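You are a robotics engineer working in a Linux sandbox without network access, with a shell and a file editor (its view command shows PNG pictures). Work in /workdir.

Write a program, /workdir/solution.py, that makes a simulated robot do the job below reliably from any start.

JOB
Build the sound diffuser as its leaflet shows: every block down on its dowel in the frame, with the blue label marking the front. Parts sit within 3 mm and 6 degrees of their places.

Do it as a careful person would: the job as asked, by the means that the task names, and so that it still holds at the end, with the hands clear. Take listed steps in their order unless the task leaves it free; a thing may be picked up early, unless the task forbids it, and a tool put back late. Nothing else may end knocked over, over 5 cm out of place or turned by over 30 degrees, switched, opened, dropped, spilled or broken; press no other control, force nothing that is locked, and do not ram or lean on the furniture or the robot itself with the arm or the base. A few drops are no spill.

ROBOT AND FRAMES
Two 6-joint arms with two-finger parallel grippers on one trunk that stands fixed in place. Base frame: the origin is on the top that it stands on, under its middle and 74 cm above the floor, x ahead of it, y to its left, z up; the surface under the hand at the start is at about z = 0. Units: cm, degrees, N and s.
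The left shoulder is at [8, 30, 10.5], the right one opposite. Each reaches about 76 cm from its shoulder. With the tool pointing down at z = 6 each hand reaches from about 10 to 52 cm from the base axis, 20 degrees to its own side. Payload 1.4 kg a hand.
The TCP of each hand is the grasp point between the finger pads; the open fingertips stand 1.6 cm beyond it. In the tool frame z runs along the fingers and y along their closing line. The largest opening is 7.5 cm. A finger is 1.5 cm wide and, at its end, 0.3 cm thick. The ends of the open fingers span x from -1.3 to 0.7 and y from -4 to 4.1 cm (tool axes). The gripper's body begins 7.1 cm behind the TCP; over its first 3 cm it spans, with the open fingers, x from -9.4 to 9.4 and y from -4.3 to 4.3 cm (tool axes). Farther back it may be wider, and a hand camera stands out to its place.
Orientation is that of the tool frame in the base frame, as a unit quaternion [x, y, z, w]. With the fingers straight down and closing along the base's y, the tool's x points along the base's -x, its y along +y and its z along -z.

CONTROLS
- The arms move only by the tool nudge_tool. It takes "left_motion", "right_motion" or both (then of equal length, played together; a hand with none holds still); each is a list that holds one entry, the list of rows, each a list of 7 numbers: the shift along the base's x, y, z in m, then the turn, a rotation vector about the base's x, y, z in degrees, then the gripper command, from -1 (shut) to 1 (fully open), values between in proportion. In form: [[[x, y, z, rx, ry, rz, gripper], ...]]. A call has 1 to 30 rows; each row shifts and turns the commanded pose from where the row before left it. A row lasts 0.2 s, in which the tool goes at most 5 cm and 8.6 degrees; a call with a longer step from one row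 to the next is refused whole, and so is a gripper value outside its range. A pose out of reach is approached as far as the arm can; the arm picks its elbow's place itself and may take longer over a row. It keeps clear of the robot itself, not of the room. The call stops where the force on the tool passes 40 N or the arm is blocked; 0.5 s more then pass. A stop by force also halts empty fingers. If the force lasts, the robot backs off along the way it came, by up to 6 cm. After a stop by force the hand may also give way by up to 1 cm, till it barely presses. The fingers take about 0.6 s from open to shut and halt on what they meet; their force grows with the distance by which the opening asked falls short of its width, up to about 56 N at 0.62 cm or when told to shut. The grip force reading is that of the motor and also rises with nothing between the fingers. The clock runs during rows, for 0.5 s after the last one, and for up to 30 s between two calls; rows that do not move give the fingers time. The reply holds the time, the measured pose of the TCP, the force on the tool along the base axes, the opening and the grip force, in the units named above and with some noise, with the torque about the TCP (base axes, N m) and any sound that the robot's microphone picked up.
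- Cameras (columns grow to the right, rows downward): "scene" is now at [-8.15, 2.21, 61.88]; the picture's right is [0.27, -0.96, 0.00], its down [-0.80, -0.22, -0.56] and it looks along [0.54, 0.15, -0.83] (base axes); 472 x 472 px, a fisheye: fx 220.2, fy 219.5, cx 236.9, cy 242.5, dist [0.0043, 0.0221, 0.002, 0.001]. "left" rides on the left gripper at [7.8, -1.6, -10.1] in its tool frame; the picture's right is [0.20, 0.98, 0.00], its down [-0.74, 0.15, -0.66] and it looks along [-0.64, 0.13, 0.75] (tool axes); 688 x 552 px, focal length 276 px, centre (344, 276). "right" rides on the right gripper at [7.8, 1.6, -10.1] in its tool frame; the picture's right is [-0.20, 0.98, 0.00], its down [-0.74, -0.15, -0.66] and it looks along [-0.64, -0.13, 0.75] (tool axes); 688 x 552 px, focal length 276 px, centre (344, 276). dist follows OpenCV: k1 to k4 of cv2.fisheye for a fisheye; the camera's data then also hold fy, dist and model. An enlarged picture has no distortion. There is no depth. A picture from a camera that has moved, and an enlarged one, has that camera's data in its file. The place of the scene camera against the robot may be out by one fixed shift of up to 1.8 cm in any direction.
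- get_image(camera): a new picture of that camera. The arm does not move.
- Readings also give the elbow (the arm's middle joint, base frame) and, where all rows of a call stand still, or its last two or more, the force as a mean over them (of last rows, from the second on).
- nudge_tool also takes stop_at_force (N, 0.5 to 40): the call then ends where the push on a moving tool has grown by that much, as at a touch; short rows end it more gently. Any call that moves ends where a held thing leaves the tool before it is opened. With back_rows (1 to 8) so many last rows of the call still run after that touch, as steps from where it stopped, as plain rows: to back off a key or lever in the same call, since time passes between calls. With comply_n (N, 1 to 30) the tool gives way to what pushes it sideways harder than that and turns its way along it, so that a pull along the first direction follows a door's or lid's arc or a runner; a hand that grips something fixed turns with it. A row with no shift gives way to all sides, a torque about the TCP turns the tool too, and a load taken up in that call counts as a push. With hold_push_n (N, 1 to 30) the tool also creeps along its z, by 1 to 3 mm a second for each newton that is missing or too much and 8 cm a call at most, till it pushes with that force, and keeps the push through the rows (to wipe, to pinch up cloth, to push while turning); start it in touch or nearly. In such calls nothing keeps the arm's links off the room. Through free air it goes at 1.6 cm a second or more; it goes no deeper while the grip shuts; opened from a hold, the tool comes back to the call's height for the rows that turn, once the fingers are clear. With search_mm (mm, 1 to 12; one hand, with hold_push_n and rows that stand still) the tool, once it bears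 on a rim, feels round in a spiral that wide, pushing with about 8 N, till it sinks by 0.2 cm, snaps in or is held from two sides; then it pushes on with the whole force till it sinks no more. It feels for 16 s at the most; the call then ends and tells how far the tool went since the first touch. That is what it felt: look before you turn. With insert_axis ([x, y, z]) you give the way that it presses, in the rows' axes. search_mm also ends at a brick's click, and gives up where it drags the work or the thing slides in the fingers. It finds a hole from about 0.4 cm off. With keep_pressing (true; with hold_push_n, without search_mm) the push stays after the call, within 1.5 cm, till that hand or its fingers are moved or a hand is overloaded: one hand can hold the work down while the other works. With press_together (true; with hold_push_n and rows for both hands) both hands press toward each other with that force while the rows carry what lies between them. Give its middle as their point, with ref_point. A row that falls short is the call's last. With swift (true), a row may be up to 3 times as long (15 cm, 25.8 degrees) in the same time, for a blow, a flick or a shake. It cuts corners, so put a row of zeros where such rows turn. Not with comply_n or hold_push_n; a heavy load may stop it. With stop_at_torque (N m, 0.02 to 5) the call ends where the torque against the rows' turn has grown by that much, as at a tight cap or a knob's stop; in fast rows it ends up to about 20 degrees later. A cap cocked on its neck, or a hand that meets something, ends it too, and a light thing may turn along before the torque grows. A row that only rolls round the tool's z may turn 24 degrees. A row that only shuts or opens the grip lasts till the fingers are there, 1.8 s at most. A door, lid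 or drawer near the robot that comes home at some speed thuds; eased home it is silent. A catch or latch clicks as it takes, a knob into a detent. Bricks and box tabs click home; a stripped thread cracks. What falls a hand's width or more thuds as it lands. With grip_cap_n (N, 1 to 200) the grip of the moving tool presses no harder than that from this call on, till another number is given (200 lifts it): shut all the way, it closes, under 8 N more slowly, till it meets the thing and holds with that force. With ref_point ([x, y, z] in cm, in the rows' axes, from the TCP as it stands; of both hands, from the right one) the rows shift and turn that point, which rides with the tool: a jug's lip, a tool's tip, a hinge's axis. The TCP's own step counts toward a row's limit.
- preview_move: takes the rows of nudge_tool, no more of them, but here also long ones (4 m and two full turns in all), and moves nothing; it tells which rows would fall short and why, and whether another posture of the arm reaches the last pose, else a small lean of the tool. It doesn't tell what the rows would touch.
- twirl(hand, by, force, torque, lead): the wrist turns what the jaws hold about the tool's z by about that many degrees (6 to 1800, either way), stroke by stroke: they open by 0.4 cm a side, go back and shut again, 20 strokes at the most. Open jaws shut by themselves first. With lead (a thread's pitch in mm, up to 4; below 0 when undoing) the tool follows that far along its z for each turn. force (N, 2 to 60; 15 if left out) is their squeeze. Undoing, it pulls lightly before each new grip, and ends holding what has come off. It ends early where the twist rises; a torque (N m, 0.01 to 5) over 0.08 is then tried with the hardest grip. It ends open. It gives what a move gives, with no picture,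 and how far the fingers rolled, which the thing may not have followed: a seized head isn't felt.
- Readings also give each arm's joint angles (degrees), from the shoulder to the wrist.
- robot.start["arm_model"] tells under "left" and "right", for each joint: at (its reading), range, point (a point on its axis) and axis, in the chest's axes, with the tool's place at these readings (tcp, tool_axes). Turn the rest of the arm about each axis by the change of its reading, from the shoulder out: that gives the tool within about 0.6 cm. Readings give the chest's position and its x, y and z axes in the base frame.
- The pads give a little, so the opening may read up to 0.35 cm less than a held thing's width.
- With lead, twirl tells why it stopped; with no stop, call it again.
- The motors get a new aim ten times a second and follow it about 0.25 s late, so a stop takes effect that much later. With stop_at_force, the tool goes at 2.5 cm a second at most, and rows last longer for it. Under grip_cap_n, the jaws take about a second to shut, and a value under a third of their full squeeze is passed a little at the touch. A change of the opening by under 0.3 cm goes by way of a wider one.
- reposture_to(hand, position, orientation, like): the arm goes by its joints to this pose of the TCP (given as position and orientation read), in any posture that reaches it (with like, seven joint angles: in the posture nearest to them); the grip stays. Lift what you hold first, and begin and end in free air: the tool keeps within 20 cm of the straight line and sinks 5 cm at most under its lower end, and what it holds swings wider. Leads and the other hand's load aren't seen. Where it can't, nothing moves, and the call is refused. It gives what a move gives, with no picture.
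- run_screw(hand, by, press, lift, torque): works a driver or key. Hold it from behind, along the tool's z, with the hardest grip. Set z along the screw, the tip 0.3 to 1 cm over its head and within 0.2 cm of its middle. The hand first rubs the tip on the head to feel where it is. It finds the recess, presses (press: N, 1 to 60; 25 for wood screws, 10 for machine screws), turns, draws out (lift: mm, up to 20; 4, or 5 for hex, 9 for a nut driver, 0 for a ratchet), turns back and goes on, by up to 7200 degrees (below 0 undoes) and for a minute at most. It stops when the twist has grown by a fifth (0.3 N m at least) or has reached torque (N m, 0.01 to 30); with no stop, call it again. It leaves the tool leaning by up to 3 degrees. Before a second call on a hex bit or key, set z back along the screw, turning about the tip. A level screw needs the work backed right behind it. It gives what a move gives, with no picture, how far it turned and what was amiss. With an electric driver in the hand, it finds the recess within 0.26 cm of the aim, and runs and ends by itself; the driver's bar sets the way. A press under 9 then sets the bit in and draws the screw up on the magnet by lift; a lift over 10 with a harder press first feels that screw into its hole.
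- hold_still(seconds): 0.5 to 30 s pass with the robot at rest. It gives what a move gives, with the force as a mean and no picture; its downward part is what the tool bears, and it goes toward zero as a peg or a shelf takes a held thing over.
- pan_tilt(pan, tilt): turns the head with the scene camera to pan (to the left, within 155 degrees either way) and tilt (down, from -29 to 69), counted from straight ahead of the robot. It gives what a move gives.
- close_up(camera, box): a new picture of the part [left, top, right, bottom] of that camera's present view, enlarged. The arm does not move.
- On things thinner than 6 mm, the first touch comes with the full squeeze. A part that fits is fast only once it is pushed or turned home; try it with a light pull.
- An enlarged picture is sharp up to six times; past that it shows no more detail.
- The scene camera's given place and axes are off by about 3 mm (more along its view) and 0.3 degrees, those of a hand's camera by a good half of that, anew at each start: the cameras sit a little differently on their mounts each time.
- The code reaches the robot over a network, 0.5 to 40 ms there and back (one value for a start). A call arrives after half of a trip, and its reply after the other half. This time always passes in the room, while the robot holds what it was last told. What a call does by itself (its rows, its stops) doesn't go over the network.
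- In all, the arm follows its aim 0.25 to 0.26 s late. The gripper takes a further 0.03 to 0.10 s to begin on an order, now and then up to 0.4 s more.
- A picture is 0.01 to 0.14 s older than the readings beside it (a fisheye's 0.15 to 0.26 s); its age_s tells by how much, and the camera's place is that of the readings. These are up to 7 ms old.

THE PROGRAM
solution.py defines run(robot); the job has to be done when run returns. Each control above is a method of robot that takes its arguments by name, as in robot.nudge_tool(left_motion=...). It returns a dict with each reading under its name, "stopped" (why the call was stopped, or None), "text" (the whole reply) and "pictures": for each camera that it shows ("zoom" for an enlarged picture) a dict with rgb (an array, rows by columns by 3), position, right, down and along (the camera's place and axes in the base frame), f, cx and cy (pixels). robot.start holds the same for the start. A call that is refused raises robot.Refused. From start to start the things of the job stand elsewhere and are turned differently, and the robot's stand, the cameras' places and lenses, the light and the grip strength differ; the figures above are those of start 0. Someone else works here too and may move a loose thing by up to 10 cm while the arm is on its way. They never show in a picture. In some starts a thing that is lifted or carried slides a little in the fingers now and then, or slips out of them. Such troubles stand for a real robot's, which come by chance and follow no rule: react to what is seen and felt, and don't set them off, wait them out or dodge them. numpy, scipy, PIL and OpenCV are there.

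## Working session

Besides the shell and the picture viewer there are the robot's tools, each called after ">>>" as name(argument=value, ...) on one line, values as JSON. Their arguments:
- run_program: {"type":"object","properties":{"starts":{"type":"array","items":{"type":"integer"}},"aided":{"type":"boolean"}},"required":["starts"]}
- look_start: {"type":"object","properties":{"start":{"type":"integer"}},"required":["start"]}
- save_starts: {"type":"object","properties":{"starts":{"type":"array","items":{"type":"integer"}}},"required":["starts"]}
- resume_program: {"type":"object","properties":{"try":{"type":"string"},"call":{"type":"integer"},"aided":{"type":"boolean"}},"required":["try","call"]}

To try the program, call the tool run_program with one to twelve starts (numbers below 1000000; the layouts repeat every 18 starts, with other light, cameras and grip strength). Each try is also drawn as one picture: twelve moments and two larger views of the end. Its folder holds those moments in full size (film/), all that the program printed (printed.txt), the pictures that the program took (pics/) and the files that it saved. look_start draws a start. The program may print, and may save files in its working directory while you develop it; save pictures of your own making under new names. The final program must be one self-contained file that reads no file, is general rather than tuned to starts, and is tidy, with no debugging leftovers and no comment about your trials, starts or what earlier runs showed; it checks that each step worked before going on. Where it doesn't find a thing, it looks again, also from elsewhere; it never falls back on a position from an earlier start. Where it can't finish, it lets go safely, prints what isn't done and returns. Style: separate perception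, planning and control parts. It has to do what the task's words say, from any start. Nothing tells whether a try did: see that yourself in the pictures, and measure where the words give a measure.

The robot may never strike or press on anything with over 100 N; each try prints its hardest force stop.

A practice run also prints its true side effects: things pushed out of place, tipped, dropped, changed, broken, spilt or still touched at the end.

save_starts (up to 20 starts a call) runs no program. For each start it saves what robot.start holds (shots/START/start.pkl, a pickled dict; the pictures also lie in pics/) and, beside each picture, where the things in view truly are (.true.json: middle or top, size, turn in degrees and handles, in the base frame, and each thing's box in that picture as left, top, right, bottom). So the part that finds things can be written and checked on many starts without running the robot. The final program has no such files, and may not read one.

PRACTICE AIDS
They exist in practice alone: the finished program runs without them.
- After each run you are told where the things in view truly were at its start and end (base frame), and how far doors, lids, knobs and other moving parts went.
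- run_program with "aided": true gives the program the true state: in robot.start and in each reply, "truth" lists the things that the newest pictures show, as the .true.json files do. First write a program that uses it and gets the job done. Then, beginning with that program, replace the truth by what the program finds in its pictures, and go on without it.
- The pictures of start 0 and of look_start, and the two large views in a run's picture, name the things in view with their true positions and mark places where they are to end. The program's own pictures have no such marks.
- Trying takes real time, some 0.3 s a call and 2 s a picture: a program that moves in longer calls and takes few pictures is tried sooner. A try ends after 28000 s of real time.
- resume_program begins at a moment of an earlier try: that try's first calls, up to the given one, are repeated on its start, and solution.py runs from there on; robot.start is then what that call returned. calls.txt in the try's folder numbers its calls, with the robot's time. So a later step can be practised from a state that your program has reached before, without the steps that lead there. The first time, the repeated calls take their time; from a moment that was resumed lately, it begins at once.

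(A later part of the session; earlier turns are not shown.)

>>> run_program(starts=[1,4,5,7,8,9,10,12,14,15,16,35], aided=true)

```text
start 1: the program ran to its end; ended at 1298 s after 984 calls; force stops 1, the hardest at 40 N; side effects: none; picture: runs/015_start1/film.png
truly, at the start (base frame, cm): diffuser frame middle [33.4, 10.8, 1.3], turned -94.0 degrees; diffuser block middle [42.9, 27.5, 3.4], turned -87.0 degrees; diffuser block middle [34.2, -5.7, 4.4], turned -76.0 degrees; diffuser block middle [41.2, -7.1, 2.4], turned -56.0 degrees; diffuser block middle [9.7, -7.0, 4.4], turned -93.0 degrees; diffuser block middle [40.6, -13.7, 2.4], turned -85.0 degrees; diffuser block middle [16.9, -9.9, 4.4], turned -92.0 degrees; diffuser block middle [34.3, -11.7, 1.4], turned -94.0 degrees; diffuser block middle [26.8, 27.8, 3.4], turned -91.0 degrees; diffuser block middle [39.3, 37.8, 1.4], turned -66.0 degrees; diffuser block middle [18.3, 27.3, 4.4], turned -83.0 degrees; diffuser block middle [50.7, 34.8, 2.4], turned -93.0 degrees; diffuser block middle [26.6, 41.9, 3.4], turned -110.0 degrees; diffuser block middle [15.8, -21.8, 1.4], turned -93.0 degrees; diffuser block middle [29.0, 34.1, 3.4], turned -90.0 degrees; diffuser block middle [30.3, -23.2, 1.4], turned -10.0 degrees
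truly, at the end (base frame, cm): diffuser frame middle [33.4, 10.8, 1.3], turned -94.0 degrees; diffuser block middle [27.9, 15.1, 4.6], turned -94.0 degrees; diffuser block middle [31.1, 7.1, 2.6], turned 176.0 degrees; diffuser block middle [39.1, 10.4, 5.6], turned -3.0 degrees; diffuser block middle [31.7, 14.8, 3.6], turned -94.0 degrees; diffuser block middle [38.6, 2.7, 5.6], turned -5.0 degrees; diffuser block middle [38.8, 6.6, 3.6], turned -95.0 degrees; diffuser block middle [32.0, 18.6, 5.6], turned -94.0 degrees; diffuser block middle [35.3, 10.6, 2.6], turned 176.0 degrees; diffuser block middle [34.9, 6.8, 4.6], turned -94.0 degrees; diffuser block middle [39.4, 14.3, 2.6], turned 177.0 degrees; diffuser block middle [35.6, 14.5, 5.6], turned -4.0 degrees; diffuser block middle [27.0, 3.6, 3.6], turned 86.0 degrees; diffuser block middle [30.8, 3.3, 4.6], turned -94.0 degrees; diffuser block middle [28.2, 19.0, 2.6], turned -94.0 degrees; diffuser block middle [39.7, 18.1, 4.6], turned 176.0 degrees
Looking again: the left arm has no free way.
The diffuser is complete.

start 4: the program ran to its end; ended at 1371 s after 1047 calls; force stops 0; side effects: none; picture: runs/015_start4/film.png
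truly, at the start (base frame, cm): diffuser frame middle [35.7, 8.6, 1.3], turned -83.0 degrees; diffuser block middle [47.1, 26.4, 3.4], turned -97.0 degrees; diffuser block middle [34.0, 35.7, 1.4], turned -88.0 degrees; diffuser block middle [38.5, -7.5, 4.4], turned -78.0 degrees; diffuser block middle [53.2, -7.7, 2.4], turned -86.0 degrees; diffuser block middle [18.9, -5.0, 4.4], turned -102.0 degrees; diffuser block middle [46.9, -17.4, 2.4], turned -116.0 degrees; diffuser block middle [18.6, 2.0, 4.4], turned -64.0 degrees; diffuser block middle [40.0, -19.4, 1.4], turned -116.0 degrees; diffuser block middle [31.5, 24.4, 3.4], turned -91.0 degrees; diffuser block middle [40.0, 34.7, 1.4], turned -95.0 degrees; diffuser block middle [22.7, 25.2, 4.4], turned -64.0 degrees; diffuser block middle [47.3, 36.1, 2.4], turned -94.0 degrees; diffuser block middle [16.0, 22.9, 3.4], turned 33.0 degrees; diffuser block middle [18.7, -23.8, 1.4], turned -49.0 degrees; diffuser block middle [25.7, 32.3, 3.4], turned 142.0 degrees
truly, at the end (base frame, cm): diffuser frame middle [35.8, 8.6, 1.3], turned -83.0 degrees; diffuser block middle [40.5, 17.0, 4.6], turned -83.0 degrees; diffuser block middle [41.0, 13.2, 2.6], turned -82.0 degrees; diffuser block middle [42.5, 1.7, 5.6], turned 8.0 degrees; diffuser block middle [33.3, 12.2, 3.6], turned 8.0 degrees; diffuser block middle [41.4, 9.3, 5.6], turned 9.0 degrees; diffuser block middle [31.0, 0.2, 3.6], turned -82.0 degrees; diffuser block middle [37.2, 12.7, 5.6], turned 8.0 degrees; diffuser block middle [29.0, 15.5, 2.6], turned -83.0 degrees; diffuser block middle [38.2, 5.1, 4.6], turned -84.0 degrees; diffuser block middle [37.6, 8.9, 2.6], turned -172.0 degrees; diffuser block middle [32.8, 16.0, 5.6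], turned -83.0 degrees; diffuser block middle [36.7, 16.5, 3.6], turned -173.0 degrees; diffuser block middle [29.5, 11.6, 4.6], turned 8.0 degrees; diffuser block middle [38.6, 1.2, 2.6], turned 98.0 degrees; diffuser block middle [34.8, 0.7, 4.6], turned 98.0 degrees
Looking again: the block has slid too far in the fingers.
The diffuser is complete.

start 5: the program ran to its end; ended at 4068 s after 2783 calls; force stops 0; side effects: none; picture: runs/015_start5/film.png
truly, at the start (base frame, cm): diffuser frame middle [42.4, 8.8, 1.3], turned -96.0 degrees; diffuser block middle [46.7, 26.0, 3.4], turned -5.0 degrees; diffuser block middle [31.1, 45.1, 1.4], turned -124.0 degrees; diffuser block middle [40.4, -7.8, 4.4], turned -82.0 degrees; diffuser block middle [50.0, -7.2, 2.4], turned -102.0 degrees; diffuser block middle [15.2, -2.9, 4.4], turned -71.0 degrees; diffuser block middle [45.7, -15.8, 2.4], turned -86.0 degrees; diffuser block middle [27.1, -1.2, 4.4], turned -84.0 degrees; diffuser block middle [22.5, -10.2, 1.4], turned -143.0 degrees; diffuser block middle [31.2, 26.7, 3.4], turned -69.0 degrees; diffuser block middle [38.1, 28.8, 1.4], turned -94.0 degrees; diffuser block middle [13.0, 16.0, 4.4], turned -88.0 degrees; diffuser block middle [46.9, 37.5, 2.4], turned -135.0 degrees; diffuser block middle [19.4, 24.8, 3.4], turned -105.0 degrees; diffuser block middle [13.3, -16.3, 1.4], turned -71.0 degrees; diffuser block middle [25.2, 32.3, 3.4], turned -91.0 degrees
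truly, at the end (base frame, cm): diffuser frame middle [42.4, 8.8, 1.3], turned -96.0 degrees; diffuser block middle [46.7, 26.0, 3.4], turned -5.0 degrees; diffuser block middle [44.3, 8.6, 2.6], turned 174.0 degrees; diffuser block middle [40.4, -7.8, 4.4], turned -82.0 degrees; diffuser block middle [50.0, -7.2, 2.4], turned -102.0 degrees; diffuser block middle [15.2, -2.9, 4.4], turned -71.0 degrees; diffuser block middle [45.7, -15.8, 2.4], turned -86.0 degrees; diffuser block middle [27.1, -1.2, 4.4], turned -84.0 degrees; diffuser block middle [40.0, 5.2, 2.6], turned -97.0 degrees; diffuser block middle [31.2, 26.7, 3.4], turned -69.0 degrees; diffuser block middle [48.6, 12.1, 2.6], turned -96.0 degrees; diffuser block middle [13.0, 16.0, 4.4], turned -88.0 degrees; diffuser block middle [36.6, 9.5, 3.6], turned 174.0 degrees; diffuser block middle [19.4, 24.8, 3.4], turned -105.0 degrees; diffuser block middle [43.5, 1.0, 2.6], turned -6.0 degrees; diffuser block middle [25.2, 32.3, 3.4], turned -91.0 degrees
Not done: too many steps went wrong; 13 of the blocks are not in the frame.

start 7: the program ran to its end; ended at 1336 s after 1020 calls; force stops 0; side effects: none; picture: runs/015_start7/film.png
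truly, at the start (base frame, cm): diffuser frame middle [38.1, 3.9, 1.3], turned -89.0 degrees; diffuser block middle [47.8, 19.2, 3.4], turned -57.0 degrees; diffuser block middle [38.4, -12.7, 4.4], turned -97.0 degrees; diffuser block middle [46.3, -17.1, 2.4], turned -87.0 degrees; diffuser block middle [20.2, -18.8, 4.4], turned -77.0 degrees; diffuser block middle [40.7, -24.4, 2.4], turned -83.0 degrees; diffuser block middle [17.3, -1.0, 4.4], turned -109.0 degrees; diffuser block middle [30.6, -19.1, 1.4], turned -94.0 degrees; diffuser block middle [20.8, 8.6, 3.4], turned 44.0 degrees; diffuser block middle [36.7, 33.3, 1.4], turned -96.0 degrees; diffuser block middle [22.1, 19.2, 4.4], turned 98.0 degrees; diffuser block middle [47.1, 34.0, 2.4], turned -65.0 degrees; diffuser block middle [22.5, 27.7, 3.4], turned -101.0 degrees; diffuser block middle [21.5, -25.4, 1.4], turned -52.0 degrees; diffuser block middle [29.3, 21.5, 3.4], turned -87.0 degrees; diffuser block middle [31.0, -30.1, 1.4], turned -117.0 degrees
truly, at the end (base frame, cm): diffuser frame middle [38.1, 3.9, 1.3], turned -89.0 degrees; diffuser block middle [40.0, 0.0, 4.6], turned -90.0 degrees; diffuser block middle [32.2, 11.5, 2.6], turned 90.0 degrees; diffuser block middle [40.0, 7.7, 5.6], turned -90.0 degrees; diffuser block middle [36.1, 7.7, 3.6], turned -90.0 degrees; diffuser block middle [44.0, -3.7, 5.6], turned -90.0 degrees; diffuser block middle [44.0, 0.1, 3.6], turned -90.0 degrees; diffuser block middle [32.4, 0.0, 5.6], turned -90.0 degrees; diffuser block middle [40.0, 3.9, 2.6], turned -180.0 degrees; diffuser block middle [36.3, -3.9, 4.6], turned -1.0 degrees; diffuser block middle [43.9, 7.8, 2.6], turned -179.0 degrees; diffuser block middle [36.1,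 11.5, 5.6], turned 91.0 degrees; diffuser block middle [32.3, 3.8, 3.6], turned -179.0 degrees; diffuser block middle [43.8, 11.6, 4.6], turned -178.0 degrees; diffuser block middle [40.1, -3.8, 2.6], turned 90.0 degrees; diffuser block middle [32.3, 7.6, 4.6], turned -90.0 degrees
Looking again: the left arm has no free way.
Looking again: the block is not where it was.
The diffuser is complete.

start 8: the program ran to its end; ended at 1239 s after 938 calls; force stops 0; side effects: none; picture: runs/015_start8/film.png
truly, at the start (base frame, cm): diffuser frame middle [37.4, 18.9, 1.3], turned -103.0 degrees; diffuser block middle [48.3, 36.8, 3.4], turned -88.0 degrees; diffuser block middle [23.1, 51.1, 1.4], turned -94.0 degrees; diffuser block middle [40.6, 1.8, 4.4], turned -176.0 degrees; diffuser block middle [53.1, 5.4, 2.4], turned -104.0 degrees; diffuser block middle [18.6, 5.8, 4.4], turned 6.0 degrees; diffuser block middle [44.1, -9.0, 2.4], turned -98.0 degrees; diffuser block middle [20.5, 13.1, 4.4], turned -80.0 degrees; diffuser block middle [32.3, -5.5, 1.4], turned -88.0 degrees; diffuser block middle [24.3, 37.3, 3.4], turned -103.0 degrees; diffuser block middle [39.8, 47.7, 1.4], turned -94.0 degrees; diffuser block middle [17.9, 33.0, 4.4], turned -77.0 degrees; diffuser block middle [46.2, 46.4, 2.4], turned 131.0 degrees; diffuser block middle [13.1, 40.0, 3.4], turned -60.0 degrees; diffuser block middle [16.4, -10.7, 1.4], turned -161.0 degrees; diffuser block middle [32.6, 44.8, 3.4], turned -60.0 degrees
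truly, at the end (base frame, cm): diffuser frame middle [37.4, 18.9, 1.3], turned -103.0 degrees; diffuser block middle [33.8, 11.8, 4.6], turned -102.0 degrees; diffuser block middle [34.6, 15.5, 2.6], turned 167.0 degrees; diffuser block middle [37.3, 26.8, 5.6], turned 167.0 degrees; diffuser block middle [42.2, 13.9, 3.6], turned -103.0 degrees; diffuser block middle [43.1, 17.6, 5.6], turned 77.0 degrees; diffuser block middle [36.3, 23.1, 3.6], turned -103.0 degrees; diffuser block middle [41.4, 10.1, 5.6], turned -12.0 degrees; diffuser block middle [43.9, 21.4, 2.6], turned -12.0 degrees; diffuser block middle [44.8, 25.1, 4.6], turned -102.0 degrees; diffuser block middle [33.4, 27.7, 2.6], turned 167.0 degrees; diffuser block middle [40.2, 22.2, 5.6], turned 167.0 degrees; diffuser block middle [31.7, 20.2, 3.6], turned 78.0 degrees; diffuser block middle [32.6, 23.9, 4.6], turned 167.0 degrees; diffuser block middle [39.2, 18.5, 2.6], turned 167.0 degrees; diffuser block middle [38.4, 14.7, 4.6], turned -103.0 degrees
The diffuser is complete.

start 9: the program ran to its end; ended at 956 s after 661 calls; force stops 0; side effects: none; picture: runs/015_start9/film.png
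truly, at the start (base frame, cm): diffuser frame middle [41.5, 14.4, 1.3], turned -94.0 degrees; diffuser block middle [51.7, 30.3, 3.4], turned 105.0 degrees; diffuser block middle [38.4, -1.5, 4.4], turned 77.0 degrees; diffuser block middle [48.5, -1.3, 2.4], turned -91.0 degrees; diffuser block middle [22.9, -8.5, 4.4], turned -99.0 degrees; diffuser block middle [40.8, -8.7, 2.4], turned -102.0 degrees; diffuser block middle [24.0, 1.6, 4.4], turned -61.0 degrees; diffuser block middle [39.5, -15.4, 1.4], turned -83.0 degrees; diffuser block middle [30.9, 32.4, 3.4], turned -136.0 degrees; diffuser block middle [26.8, 39.8, 1.4], turned -112.0 degrees; diffuser block middle [23.4, 26.1, 4.4], turned -116.0 degrees; diffuser block middle [52.4, 40.4, 2.4], turned -78.0 degrees; diffuser block middle [19.0, -19.3, 1.4], turned -64.0 degrees; diffuser block middle [33.7, 39.4, 3.4], turned -84.0 degrees; diffuser block middle [33.2, -14.9, 1.4], turned -118.0 degrees; diffuser block middle [47.2, -13.3, 3.4], turned -124.0 degrees
truly, at the end (base frame, cm): diffuser frame middle [35.3, 15.8, 1.3], turned -105.0 degrees; diffuser block middle [51.7, 30.3, 3.4], turned 105.0 degrees; diffuser block middle [32.4, 12.5, 2.6], turned 79.0 degrees; diffuser block middle [38.4, -1.5, 4.4], turned 77.0 degrees; diffuser block middle [39.9, 10.6, 3.6], turned -13.0 degrees; diffuser block middle [22.9, -8.5, 4.4], turned -99.0 degrees; diffuser block middle [34.5, 20.0, 3.6], turned -16.0 degrees; diffuser block middle [24.0, 1.6, 4.4], turned -61.0 degrees; diffuser block middle [31.7, 24.7, 2.6], turned -106.0 degrees; diffuser block middle [31.0, 32.3, 3.4], turned 121.0 degrees; diffuser block middle [37.1, 15.3, 2.6], turned -98.0 degrees; diffuser block middle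 [23.4, 26.1, 4.4], turned -116.0 degrees; diffuser block middle [39.2, 22.7, 3.6], turned -105.0 degrees; diffuser block middle [31.5, 8.9, 4.6], turned 169.0 degrees; diffuser block middle [41.9, 18.0, 2.6], turned -15.0 degrees; diffuser block middle [42.9, 21.7, 4.6], turned 165.0 degrees
Looking again: the block has caught on something.
Not done: no further cream block can be found and gripped; 9 of the blocks are not in the frame.

start 10: the program ran to its end; ended at 1369 s after 1051 calls; force stops 0; side effects: none; picture: runs/015_start10/film.png
truly, at the start (base frame, cm): diffuser frame middle [36.2, 10.3, 1.3], turned 106.0 degrees; diffuser block middle [46.2, 27.5, 3.4], turned 174.0 degrees; diffuser block middle [39.1, -7.7, 4.4], turned -86.0 degrees; diffuser block middle [47.2, -8.0, 2.4], turned -82.0 degrees; diffuser block middle [12.8, -3.1, 4.4], turned -72.0 degrees; diffuser block middle [40.6, -17.9, 2.4], turned -61.0 degrees; diffuser block middle [23.5, -9.5, 4.4], turned -76.0 degrees; diffuser block middle [34.4, -16.0, 1.4], turned -97.0 degrees; diffuser block middle [33.1, 29.1, 3.4], turned -93.0 degrees; diffuser block middle [39.1, 37.5, 1.4], turned -98.0 degrees; diffuser block middle [25.2, 27.6, 4.4], turned -88.0 degrees; diffuser block middle [46.5, 36.6, 2.4], turned -79.0 degrees; diffuser block middle [12.6, 21.6, 3.4], turned -81.0 degrees; diffuser block middle [11.4, -10.0, 1.4], turned 75.0 degrees; diffuser block middle [28.9, 36.0, 3.4], turned -76.0 degrees; diffuser block middle [44.1, -26.5, 1.4], turned -71.0 degrees
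truly, at the end (base frame, cm): diffuser frame middle [36.2, 10.3, 1.3], turned 107.0 degrees; diffuser block middle [35.8, 18.2, 4.6], turned -162.0 degrees; diffuser block middle [32.1, 17.2, 2.6], turned 107.0 degrees; diffuser block middle [35.5, 6.0, 5.6], turned -73.0 degrees; diffuser block middle [39.2, 7.2, 3.6], turned -163.0 degrees; diffuser block middle [30.7, 8.6, 5.6], turned -74.0 degrees; diffuser block middle [36.6, 2.3, 3.6], turned -73.0 degrees; diffuser block middle [28.4, 16.0, 5.6], turned -73.0 degrees; diffuser block middle [44.0, 4.6, 2.6], turned -73.0 degrees; diffuser block middle [32.9, 1.3, 4.6], turned -72.0 degrees; diffuser block middle [34.4, 9.7, 2.6], turned -73.0 degrees; diffuser block middle [40.7, 15.7, 5.6], turned 17.0 degrees; diffuser block middle [29.6, 12.3, 3.6], turned 107.0 degrees; diffuser block middle [38.1, 10.8, 4.6], turned -73.0 degrees; diffuser block middle [37.0, 14.6, 2.6], turned -163.0 degrees; diffuser block middle [33.3, 13.4, 4.6], turned -164.0 degrees
Looking again: the block is not where it was.
The diffuser is complete.

start 12: the program ran to its end; ended at 3837 s after 2282 calls; force stops 0; side effects: none; picture: runs/015_start12/film.png
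truly, at the start (base frame, cm): diffuser frame middle [42.9, 8.6, 1.3], turned -89.0 degrees; diffuser block middle [52.3, 28.5, 3.4], turned -93.0 degrees; diffuser block middle [39.9, -6.9, 4.4], turned -95.0 degrees; diffuser block middle [49.6, -6.6, 2.4], turned -78.0 degrees; diffuser block middle [14.1, -4.2, 4.4], turned -68.0 degrees; diffuser block middle [41.0, -13.4, 2.4], turned -72.0 degrees; diffuser block middle [22.5, 0.1, 4.4], turned -57.0 degrees; diffuser block middle [40.8, -19.6, 1.4], turned -97.0 degrees; diffuser block middle [45.8, 26.3, 3.4], turned -95.0 degrees; diffuser block middle [35.0, 37.6, 1.4], turned -73.0 degrees; diffuser block middle [17.0, 26.0, 4.4], turned -134.0 degrees; diffuser block middle [50.9, 38.4, 2.4], turned -113.0 degrees; diffuser block middle [26.4, 28.5, 3.4], turned -99.0 degrees; diffuser block middle [18.7, -18.0, 1.4], turned -178.0 degrees; diffuser block middle [34.0, 30.5, 3.4], turned -107.0 degrees; diffuser block middle [32.9, -26.4, 1.4], turned -76.0 degrees
truly, at the end (base frame, cm): diffuser frame middle [43.0, 8.6, 1.3], turned -89.0 degrees; diffuser block middle [41.1, 8.5, 4.6], turned -88.0 degrees; diffuser block middle [37.1, 16.2, 2.6], turned -179.0 degrees; diffuser block middle [48.9, 1.0, 5.6], turned -88.0 degrees; diffuser block middle [37.3, 0.8, 3.6], turned -89.0 degrees; diffuser block middle [48.8, 8.7, 5.6], turned 1.0 degrees; diffuser block middle [48.9, 4.9, 3.6], turned 1.0 degrees; diffuser block middle [37.3, 4.6, 5.6], turned 2.0 degrees; diffuser block middle [45.1, 0.9, 2.6], turned -88.0 degrees; diffuser block middle [37.1, 12.3, 4.6], turned -89.0 degrees; diffuser block middle [48.7, 12.5, 2.6], turned -179.0 degrees; diffuser block middle [44.9, 12.5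, 5.6], turned -179.0 degrees; diffuser block middle [41.0, 12.4, 3.6], turned -179.0 degrees; diffuser block middle [48.6, 16.4, 4.6], turned -89.0 degrees; diffuser block middle [45.0, 4.8, 4.6], turned -89.0 degrees; diffuser block middle [44.9, 8.6, 2.6], turned -90.0 degrees
Looking again: the block is not where it was.
Looking again: the block is not where it was.
Looking again: the block is not where it was.
Looking again: the block is not where it was.
Looking again: the block is not where it was.
Looking again: the block is not where it was.
Looking again: the block is not where it was.
Looking again: the block is not where it was.
Looking again: the block is not where it was.
Looking again: the block is not where it was.
Looking again: the block is not where it was.
Looking again: the block is not where it was.
Looking again: the block is not where it was.
Looking again: the block is not where it was.
Looking again: the block is not between the fingers.
Looking again: the block is not where it was.
Looking again: the block is not where it was.
Looking again: the block is not where it was.
Looking again: the block is not between the fingers.
Looking again: the block is not where it was.
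Looking again: the block is not where it was.
Looking again: the block is not where it was.
Looking again: the block is not between the fingers.
Looking again: the block is not where it was.
Looking again: the block is not where it was.
Looking again: the block lies otherwise than it seemed.
Looking again: the block is not where it was.
Looking again: the block is not between the fingers.
Looking again: the block is not where it was.
Looking again: the block is not between the fingers.
Looking again: the block is not where it was.
Looking again: the block is not where it was.
Looking again: the block is not between the fingers.
Looking again: the block is not where it was.
Looking again: the block is not where it was.
Looking again: the block is not where it was.
Looking again: the block is not where it was.
Looking again: the block is not where it was.
Looking again: the block is not where it was.
Looking again: the block is not where it was.
Looking again: the block is not where it was.
Looking again: the block is not between the fingers.
Looking again: the block is not where it was.
Looking again: the block is not where it was.
Looking again: the block is not where it was.
Looking again: the block is not between the fingers.
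Looking again: the block is not where it was.
The diffuser is complete.

start 14: the program ran to its end; ended at 2559 s after 1640 calls; force stops 0; side effects: none; picture: runs/015_start14/film.png
truly, at the start (base frame, cm): diffuser frame middle [34.6, 3.7, 1.3], turned -98.0 degrees; diffuser block middle [52.8, 20.5, 3.4], turned -87.0 degrees; diffuser block middle [21.5, 33.6, 1.4], turned -28.0 degrees; diffuser block middle [38.7, -12.8, 4.4], turned -77.0 degrees; diffuser block middle [45.5, -13.9, 2.4], turned -83.0 degrees; diffuser block middle [17.1, -14.8, 4.4], turned -96.0 degrees; diffuser block middle [39.9, -25.0, 2.4], turned 135.0 degrees; diffuser block middle [15.4, -4.4, 4.4], turned -73.0 degrees; diffuser block middle [25.1, -14.4, 1.4], turned -87.0 degrees; diffuser block middle [31.0, 23.1, 3.4], turned -64.0 degrees; diffuser block middle [40.1, 26.3, 1.4], turned -89.0 degrees; diffuser block middle [18.3, 16.0, 4.4], turned -81.0 degrees; diffuser block middle [50.6, 27.7, 2.4], turned -64.0 degrees; diffuser block middle [22.7, 22.4, 3.4], turned -118.0 degrees; diffuser block middle [14.1, -23.2, 1.4], turned -71.0 degrees; diffuser block middle [34.2, 30.2, 3.4], turned -77.0 degrees
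truly, at the end (base frame, cm): diffuser frame middle [34.6, 3.8, 1.3], turned -98.0 degrees; diffuser block middle [52.8, 20.5, 3.4], turned -87.0 degrees; diffuser block middle [32.1, 0.3, 2.6], turned -101.0 degrees; diffuser block middle [38.7, -12.8, 4.4], turned -77.0 degrees; diffuser block middle [45.5, -13.9, 2.4], turned -83.0 degrees; diffuser block middle [17.1, -14.8, 4.4], turned -96.0 degrees; diffuser block middle [39.9, -25.0, 2.4], turned 135.0 degrees; diffuser block middle [15.4, -4.4, 4.4], turned -73.0 degrees; diffuser block middle [35.4, -4.2, 2.6], turned -8.0 degrees; diffuser block middle [31.0, 23.1, 3.4], turned -64.0 degrees; diffuser block middle [40.9, 6.8, 2.6], turned -97.0 degrees; diffuser block middle [18.3, 16.0, 4.4], turned -81.0 degrees; diffuser block middle [50.6, 27.7, 2.4], turned -64.0 degrees; diffuser block middle [22.7, 22.4, 3.4], turned -118.0 degrees; diffuser block middle [12.0, -18.2, 1.4], turned -83.0 degrees; diffuser block middle [34.2, 30.2, 3.4], turned -77.0 degrees
 the block is not where it was.
Looking again: the block is not where it was.
Looking again: the block is not where it was.
Looking again: the block is not where it was.
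Looking again: the block is not where it was.
Looking again: the block is not where it was.
Looking again: the block is not where it was.
Looking again: the block is not where it was.
Looking again: the block is not where it was.
Looking again: the block is not where it was.
Looking again: the block is not where it was.
Looking again: the block is not where it was.
Looking again: the block is not where it was.
Looking again: the block is not where it was.
Looking again: the block is not where it was.
Looking again: the block is not where it was.
Looking again: the block is not where it was.
Looking again: the block is not where it was.
Looking again: the block is not where it was.
Looking again: the block is not where it was.
Looking again: the block is not where it was.
Looking again: the block is not where it was.
Looking again: the block is not where it was.
Looking again: the block is not where it was.
Looking again: the block is not where it was.
Looking again: the block is not where it was.
Looking again: the block is not where it was.
Looking again: the block is not where it was.
Looking again: the block is not where it was.
Looking again: the block is not where it was.
Looking again: the block is not where it was.
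Looking again: the block is not where it was.
Looking again: the block is not where it was.
Looking again: the block is not where it was.
Looking again: the block is not where it was.
Looking again: the block is not where it was.
Looking again: the block is not where it was.
Looking again: the block is not where it was.
Looking again: the block is not where it was.
Looking again: the block is not where it was.
Looking again: the block is not where it was.
Looking again: the block is not where it was.
Looking again: the block is not where it was.
Looking again: the block is not where it was.
Looking again: the block is not where it was.
Looking again: the block is not where it was.
Looking again: the block is not where it was.
Looking again: the block is not where it was.
Looking again: the block is not where it was.
Looking again: the block is not where it was.
Looking again: the block is not where it was.
Looking again: the block is not where it was.
Looking again: the block is not where it was.
Not done: too many steps went wrong; 16 of the blocks are not in the frame.

start 15: the program ran to its end; ended at 1272 s after 970 calls; force stops 0; side effects: none; picture: runs/015_start15/film.png
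truly, at the start (base frame, cm): diffuser frame middle [37.9, 0.9, 1.3], turned -92.0 degrees; diffuser block middle [47.2, 18.9, 3.4], turned -86.0 degrees; diffuser block middle [28.3, 38.0, 1.4], turned -61.0 degrees; diffuser block middle [39.6, -15.9, 4.4], turned -71.0 degrees; diffuser block middle [47.4, -23.0, 2.4], turned -89.0 degrees; diffuser block middle [13.6, -14.5, 4.4], turned 52.0 degrees; diffuser block middle [40.0, -25.4, 2.4], turned -55.0 degrees; diffuser block middle [22.8, -10.5, 4.4], turned -107.0 degrees; diffuser block middle [23.0, -24.1, 1.4], turned 125.0 degrees; diffuser block middle [24.7, 16.0, 3.4], turned -84.0 degrees; diffuser block middle [37.5, 27.2, 1.4], turned -128.0 degrees; diffuser block middle [16.0, 11.0, 4.4], turned -61.0 degrees; diffuser block middle [48.5, 29.5, 2.4], turned -84.0 degrees; diffuser block middle [13.1, 19.1, 3.4], turned 158.0 degrees; diffuser block middle [16.0, -21.4, 1.4], turned -94.0 degrees; diffuser block middle [26.8, 22.6, 3.4], turned -82.0 degrees
truly, at the end (base frame, cm): diffuser frame middle [37.9, 0.9, 1.3], turned -92.0 degrees; diffuser block middle [43.9, 8.5, 4.6], turned -91.0 degrees; diffuser block middle [43.7, 4.6, 2.6], turned 179.0 degrees; diffuser block middle [43.4, -7.0, 5.6], turned -92.0 degrees; diffuser block middle [31.8, -6.7, 3.6], turned -92.0 degrees; diffuser block middle [43.7, 0.7, 5.6], turned 180.0 degrees; diffuser block middle [43.5, -3.2, 3.6], turned -1.0 degrees; diffuser block middle [36.2, 8.7, 5.6], turned -1.0 degrees; diffuser block middle [35.8, -2.9, 2.6], turned -91.0 degrees; diffuser block middle [32.2, 5.0, 4.6], turned -90.0 degrees; diffuser block middle [39.8, 0.8, 2.6], turned 179.0 degrees; diffuser block middle [32.0,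 -2.8, 5.6], turned -92.0 degrees; diffuser block middle [32.1, 1.1, 3.6], turned 178.0 degrees; diffuser block middle [35.9, 1.0, 4.6], turned 177.0 degrees; diffuser block middle [32.3, 8.8, 2.6], turned 89.0 degrees; diffuser block middle [39.7, -3.0, 4.6], turned 1.0 degrees
The diffuser is complete.

start 16: the program ran to its end; ended at 1277 s after 984 calls; force stops 0; side effects: none; picture: runs/015_start16/film.png
truly, at the start (base frame, cm): diffuser frame middle [35.2, 9.3, 1.3], turned -86.0 degrees; diffuser block middle [46.8, 27.0, 3.4], turned -96.0 degrees; diffuser block middle [38.9, -8.4, 4.4], turned 44.0 degrees; diffuser block middle [45.4, -7.5, 2.4], turned 2.0 degrees; diffuser block middle [18.5, -9.1, 4.4], turned -92.0 degrees; diffuser block middle [42.1, -18.6, 2.4], turned -87.0 degrees; diffuser block middle [16.8, -1.5, 4.4], turned -120.0 degrees; diffuser block middle [28.4, -16.1, 1.4], turned -97.0 degrees; diffuser block middle [30.0, 24.6, 3.4], turned -95.0 degrees; diffuser block middle [40.3, 36.7, 1.4], turned -98.0 degrees; diffuser block middle [20.8, 28.4, 4.4], turned -130.0 degrees; diffuser block middle [47.0, 35.2, 2.4], turned -90.0 degrees; diffuser block middle [25.3, 35.1, 3.4], turned -76.0 degrees; diffuser block middle [27.6, -24.1, 1.4], turned -57.0 degrees; diffuser block middle [33.1, 34.1, 3.4], turned -81.0 degrees; diffuser block middle [38.0, -26.7, 1.4], turned 44.0 degrees
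truly, at the end (base frame, cm): diffuser frame middle [35.2, 9.3, 1.3], turned -86.0 degrees; diffuser block middle [40.4, 17.4, 4.6], turned -86.0 degrees; diffuser block middle [41.6, 2.0, 5.6], turned 95.0 degrees; diffuser block middle [33.0, 13.0, 3.6], turned 94.0 degrees; diffuser block middle [29.7, 5.0, 5.6], turned -86.0 degrees; diffuser block middle [30.0, 1.2, 3.6], turned 3.0 degrees; diffuser block middle [32.7, 16.8, 5.6], turned 4.0 degrees; diffuser block middle [40.7, 13.6, 2.6], turned 4.0 degrees; diffuser block middle [33.3, 9.2, 4.6], turned 4.0 degrees; diffuser block middle [37.1, 9.5, 2.6], turned -86.0 degrees; diffuser block middle [36.9, 13.3, 5.6], turned -176.0 degrees; diffuser block middle [29.4, 8.9, 3.6], turned 94.0 degrees; diffuser block middle [29.1, 12.8, 4.6], turned -86.0 degrees; diffuser block middle [37.7, 1.7, 2.6], turned 4.0 degrees; diffuser block middle [37.4, 5.6, 4.6], turned -85.0 degrees; diffuser block middle [28.9, 16.6, 2.6], turned -87.0 degrees
Looking again: the block is not where it was.
The diffuser is complete.

start 35: the program ran to its end; ended at 1325 s after 858 calls; force stops 2, the hardest at 45 N; side effects: df orange is still touched; picture: runs/015_start35/film.png
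truly, at the start (base frame, cm): diffuser frame middle [32.9, 1.5, 1.3], turned -170.0 degrees; diffuser block middle [47.0, 19.1, 3.4], turned -134.0 degrees; diffuser block middle [38.1, 33.4, 1.4], turned -143.0 degrees; diffuser block middle [38.2, -13.3, 4.4], turned -92.0 degrees; diffuser block middle [48.0, -14.5, 2.4], turned -81.0 degrees; diffuser block middle [21.0, -25.3, 4.4], turned -106.0 degrees; diffuser block middle [43.2, -25.6, 2.4], turned 151.0 degrees; diffuser block middle [15.0, -11.0, 4.4], turned -99.0 degrees; diffuser block middle [32.1, -20.4, 1.4], turned -119.0 degrees; diffuser block middle [30.6, 16.9, 3.4], turned -102.0 degrees; diffuser block middle [40.7, 25.8, 1.4], turned 154.0 degrees; diffuser block middle [24.8, 19.3, 4.4], turned -89.0 degrees; diffuser block middle [50.2, 27.7, 2.4], turned 63.0 degrees; diffuser block middle [15.2, 11.8, 3.4], turned -66.0 degrees; diffuser block middle [13.8, -27.3, 1.4], turned -91.0 degrees; diffuser block middle [31.8, 23.5, 3.4], turned -98.0 degrees
truly, at the end (base frame, cm): diffuser frame middle [33.8, 0.5, 1.3], turned -168.0 degrees; diffuser block middle [29.6, 1.6, 2.6], turned -77.0 degrees; diffuser block middle [38.2, -13.3, 4.4], turned -92.0 degrees; diffuser block middle [25.2, 4.5, 3.6], turned 16.0 degrees; diffuser block middle [13.6, -0.6, 4.4], turned -1.0 degrees; diffuser block middle [41.7, 0.2, 3.6], turned -169.0 degrees; diffuser block middle [23.3, 29.6, 4.4], turned -30.0 degrees; diffuser block middle [26.7, -3.0, 2.6], turned -169.0 degrees; diffuser block middle [30.6, 16.9, 3.4], turned -102.0 degrees; diffuser block middle [34.2, -1.4, 2.6], turned -79.0 degrees; diffuser block middle [24.9, 19.3, 4.5], turned -89.0 degrees; diffuser block middle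 [32.6, 6.1, 3.6], turned 11.0 degrees; diffuser block middle [11.0, 12.9, 1.9], turned 166.0 degrees; diffuser block middle [40.2, 7.7, 2.6], turned -78.0 degrees; diffuser block middle [31.8, 23.5, 3.4], turned -98.0 degrees; diffuser block middle [38.7, -4.4, 2.6], turned 12.0 degrees
king again: the left arm has no free way.
Looking again: the left arm has no free way.
Looking again: the left arm has no free way.
Looking again: the left arm has no free way.
Looking again: the left arm has no free way.
Looking again: the left arm has no free way.
Looking again: the left arm has no free way.
Looking again: the left arm has no free way.
Looking again: the left arm has no free way.
Looking again: the left arm has no free way.
Looking again: the left arm has no free way.
Looking again: the left arm has no free way.
Looking again: the left arm has no free way.
Looking again: the left arm has no free way.
Looking again: the left arm has no free way.
Looking again: the left arm has no free way.
Looking again: the left arm has no free way.
Looking again: the left arm has no free way.
Looking again: the left arm has no free way.
Looking again: the left arm has no free way.
Looking again: the left arm has no free way.
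Looking again: the left arm has no free way.
Looking again: the left arm has no free way.
Looking again: the left arm has no free way.
Looking again: the left arm has no free way.
Looking again: the left arm has no free way.
Looking again: the left arm has no free way.
Looking again: the left arm has no free way.
Looking again: the left arm has no free way.
Looking again: the left arm has no free way.
Looking again: the left arm has no free way.
Looking again: the left arm has no free way.
Looking again: the left arm has no free way.
Looking again: the left arm has no free way.
Looking again: the left arm has no free way.
Looking again: the left arm has no free way.
Looking again: the left arm has no free way.
Looking again: the left arm has no free way.
Looking again: the left arm has no free way.
Looking again: the left arm has no free way.
Looking again: the left arm has no free way.
Looking again: the left arm has no free way.
Looking again: the left arm has no free way.
Looking again: the left arm has no free way.
Looking again: the left arm has no free way.
Looking again: the left arm has no free way.
Looking again: the left arm has no free way.
Looking again: the left arm has no free way.
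Looking again: the left arm has no free way.
Looking again: the left arm has no free way.
Looking again: the left arm has no free way.
Looking again: the left arm was stopped: row 1 (row 1: joint 4 at its end (1 is at the shoulder); short by 0.4 cm and 2.0 degrees).
Not done: too many steps went wrong; 10 of the blocks are not in the frame.
```

```bash
cd /workdir; wc -l src/*.py; ls runs | tail -20; cat dev/sum.sh; cat dev/harness.py
```

```text
   139 src/a_base.py
   187 src/b_kit.py
   218 src/c_kin.py
   643 src/d_see.py
   419 src/e_plan.py
   140 src/f_ctl.py
   245 src/g_hand.py
   243 src/h_job.py
  2234 total
012_start20
013_start18
014_start13
014_start20
014_start21
014_start24
014_start29
014_start35
015_start1
015_start10
015_start12
015_start14
015_start15
015_start16
015_start35
015_start4
015_start5
015_start7
015_start8
015_start9
#!/bin/bash
# short digest of runs
for r in "$@"; do echo "== $r steps $(grep -c STEP $r/dev.txt) stuck $(grep -c STUCK $r/dev.txt) minaim $(awk '$2=="aim"{print $3}' $r/dev.txt | sort -n | head -2 | xargs) maxhole $(awk '$2=="hole"&&$4!="None"{print $4}' $r/dev.txt | sort -n | tail -2 | xargs) $(tail -1 $r/dev.txt)"
grep -E 'blocks|SETBACK|ODD|lost|fallen|search|Push|Error|None cost' $r/dev.txt | cut -c1-170 | head -${N:-14}; done

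import pickle, time, traceback
np.set_printoptions(suppress=True,precision=2,linewidth=200)
class Log:
    def __init__(s,robot):
        s.r=robot;s.start=robot.start;s.Refused=robot.Refused;s.log=[('start',{},s.strip(robot.start))]
    def strip(s,r):
        d=dict(r);d['pictures']={c:{k:v for k,v in p.items() if k!='rgb'} for c,p in r.get('pictures',{}).items()};d['fits']=[];return d
    def __getattr__(s,n):
        def f(**k):
            r=getattr(s.r,n)(**k); s.log.append((n,k,s.strip(r)))
            odd={a:b for a,b in r.items() if not(a.startswith(('left_','right_','chest','head')) or 'allow' in a or a in('t','text','pictures','truth','taken','zoom')) and b is not None}
            if odd and n!='close_up':dev('ODD',odd)
            return r
        return f
    def save(s): pickle.dump(s.log,open('log.pkl','wb'))
LOG=None;DEVF=None
def dev(*a):
    print(len(LOG.log)-1,*a,file=DEVF,flush=True)
_fit_pose=fit_pose
def fit_pose(view,shape,guess,spread,blockers=(),pivot=None,search=True):
    f=_fit_pose(view,shape,guess,spread,blockers,pivot,search)
    if LOG:LOG.log[-1][2]['fits'].append(dict(cam=view.pose,boxes=[(b.pose,b.half) for b in shape.boxes],guess=guess,pose=f.pose,support=f.support,count=f.count,spread=spread,pivot=pivot,gain=view.gain,blockers=[(b.pose,b.half) for b in blockers] if view.size[0]==688 else []))
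    return f
_next=Planner.next_step
def _ns(s,kind):
    w=s.world
    if LOG:LOG.log[-1][2]['state']=dict(kind=kind,frame=w.frame,pattern=w.pattern,seated=list(w.seated),loose=[(b.kind,b.pose,b.ends_known) for b in w.loose],errors=[a.errors for a in s.arms],room=w.room.__dict__,leaflet=(w.leaflet.panel,w.leaflet.scale,w.leaflet.box.pose,w.leaflet.box.half))
    return _next(s,kind)
Planner.next_step=_ns
def harness(main):
    def run(robot):
        global LOG,DEVF
        LOG=Log(robot);DEVF=open('dev.txt','w');t0=time.time()
        try:main(LOG)
        except Exception:dev(traceback.format_exc());print('CRASH',traceback.format_exc()[-300:])
        finally:LOG.save();dev('real time',round(time.time()-t0),'cpu',round(time.process_time()))
    return run
```

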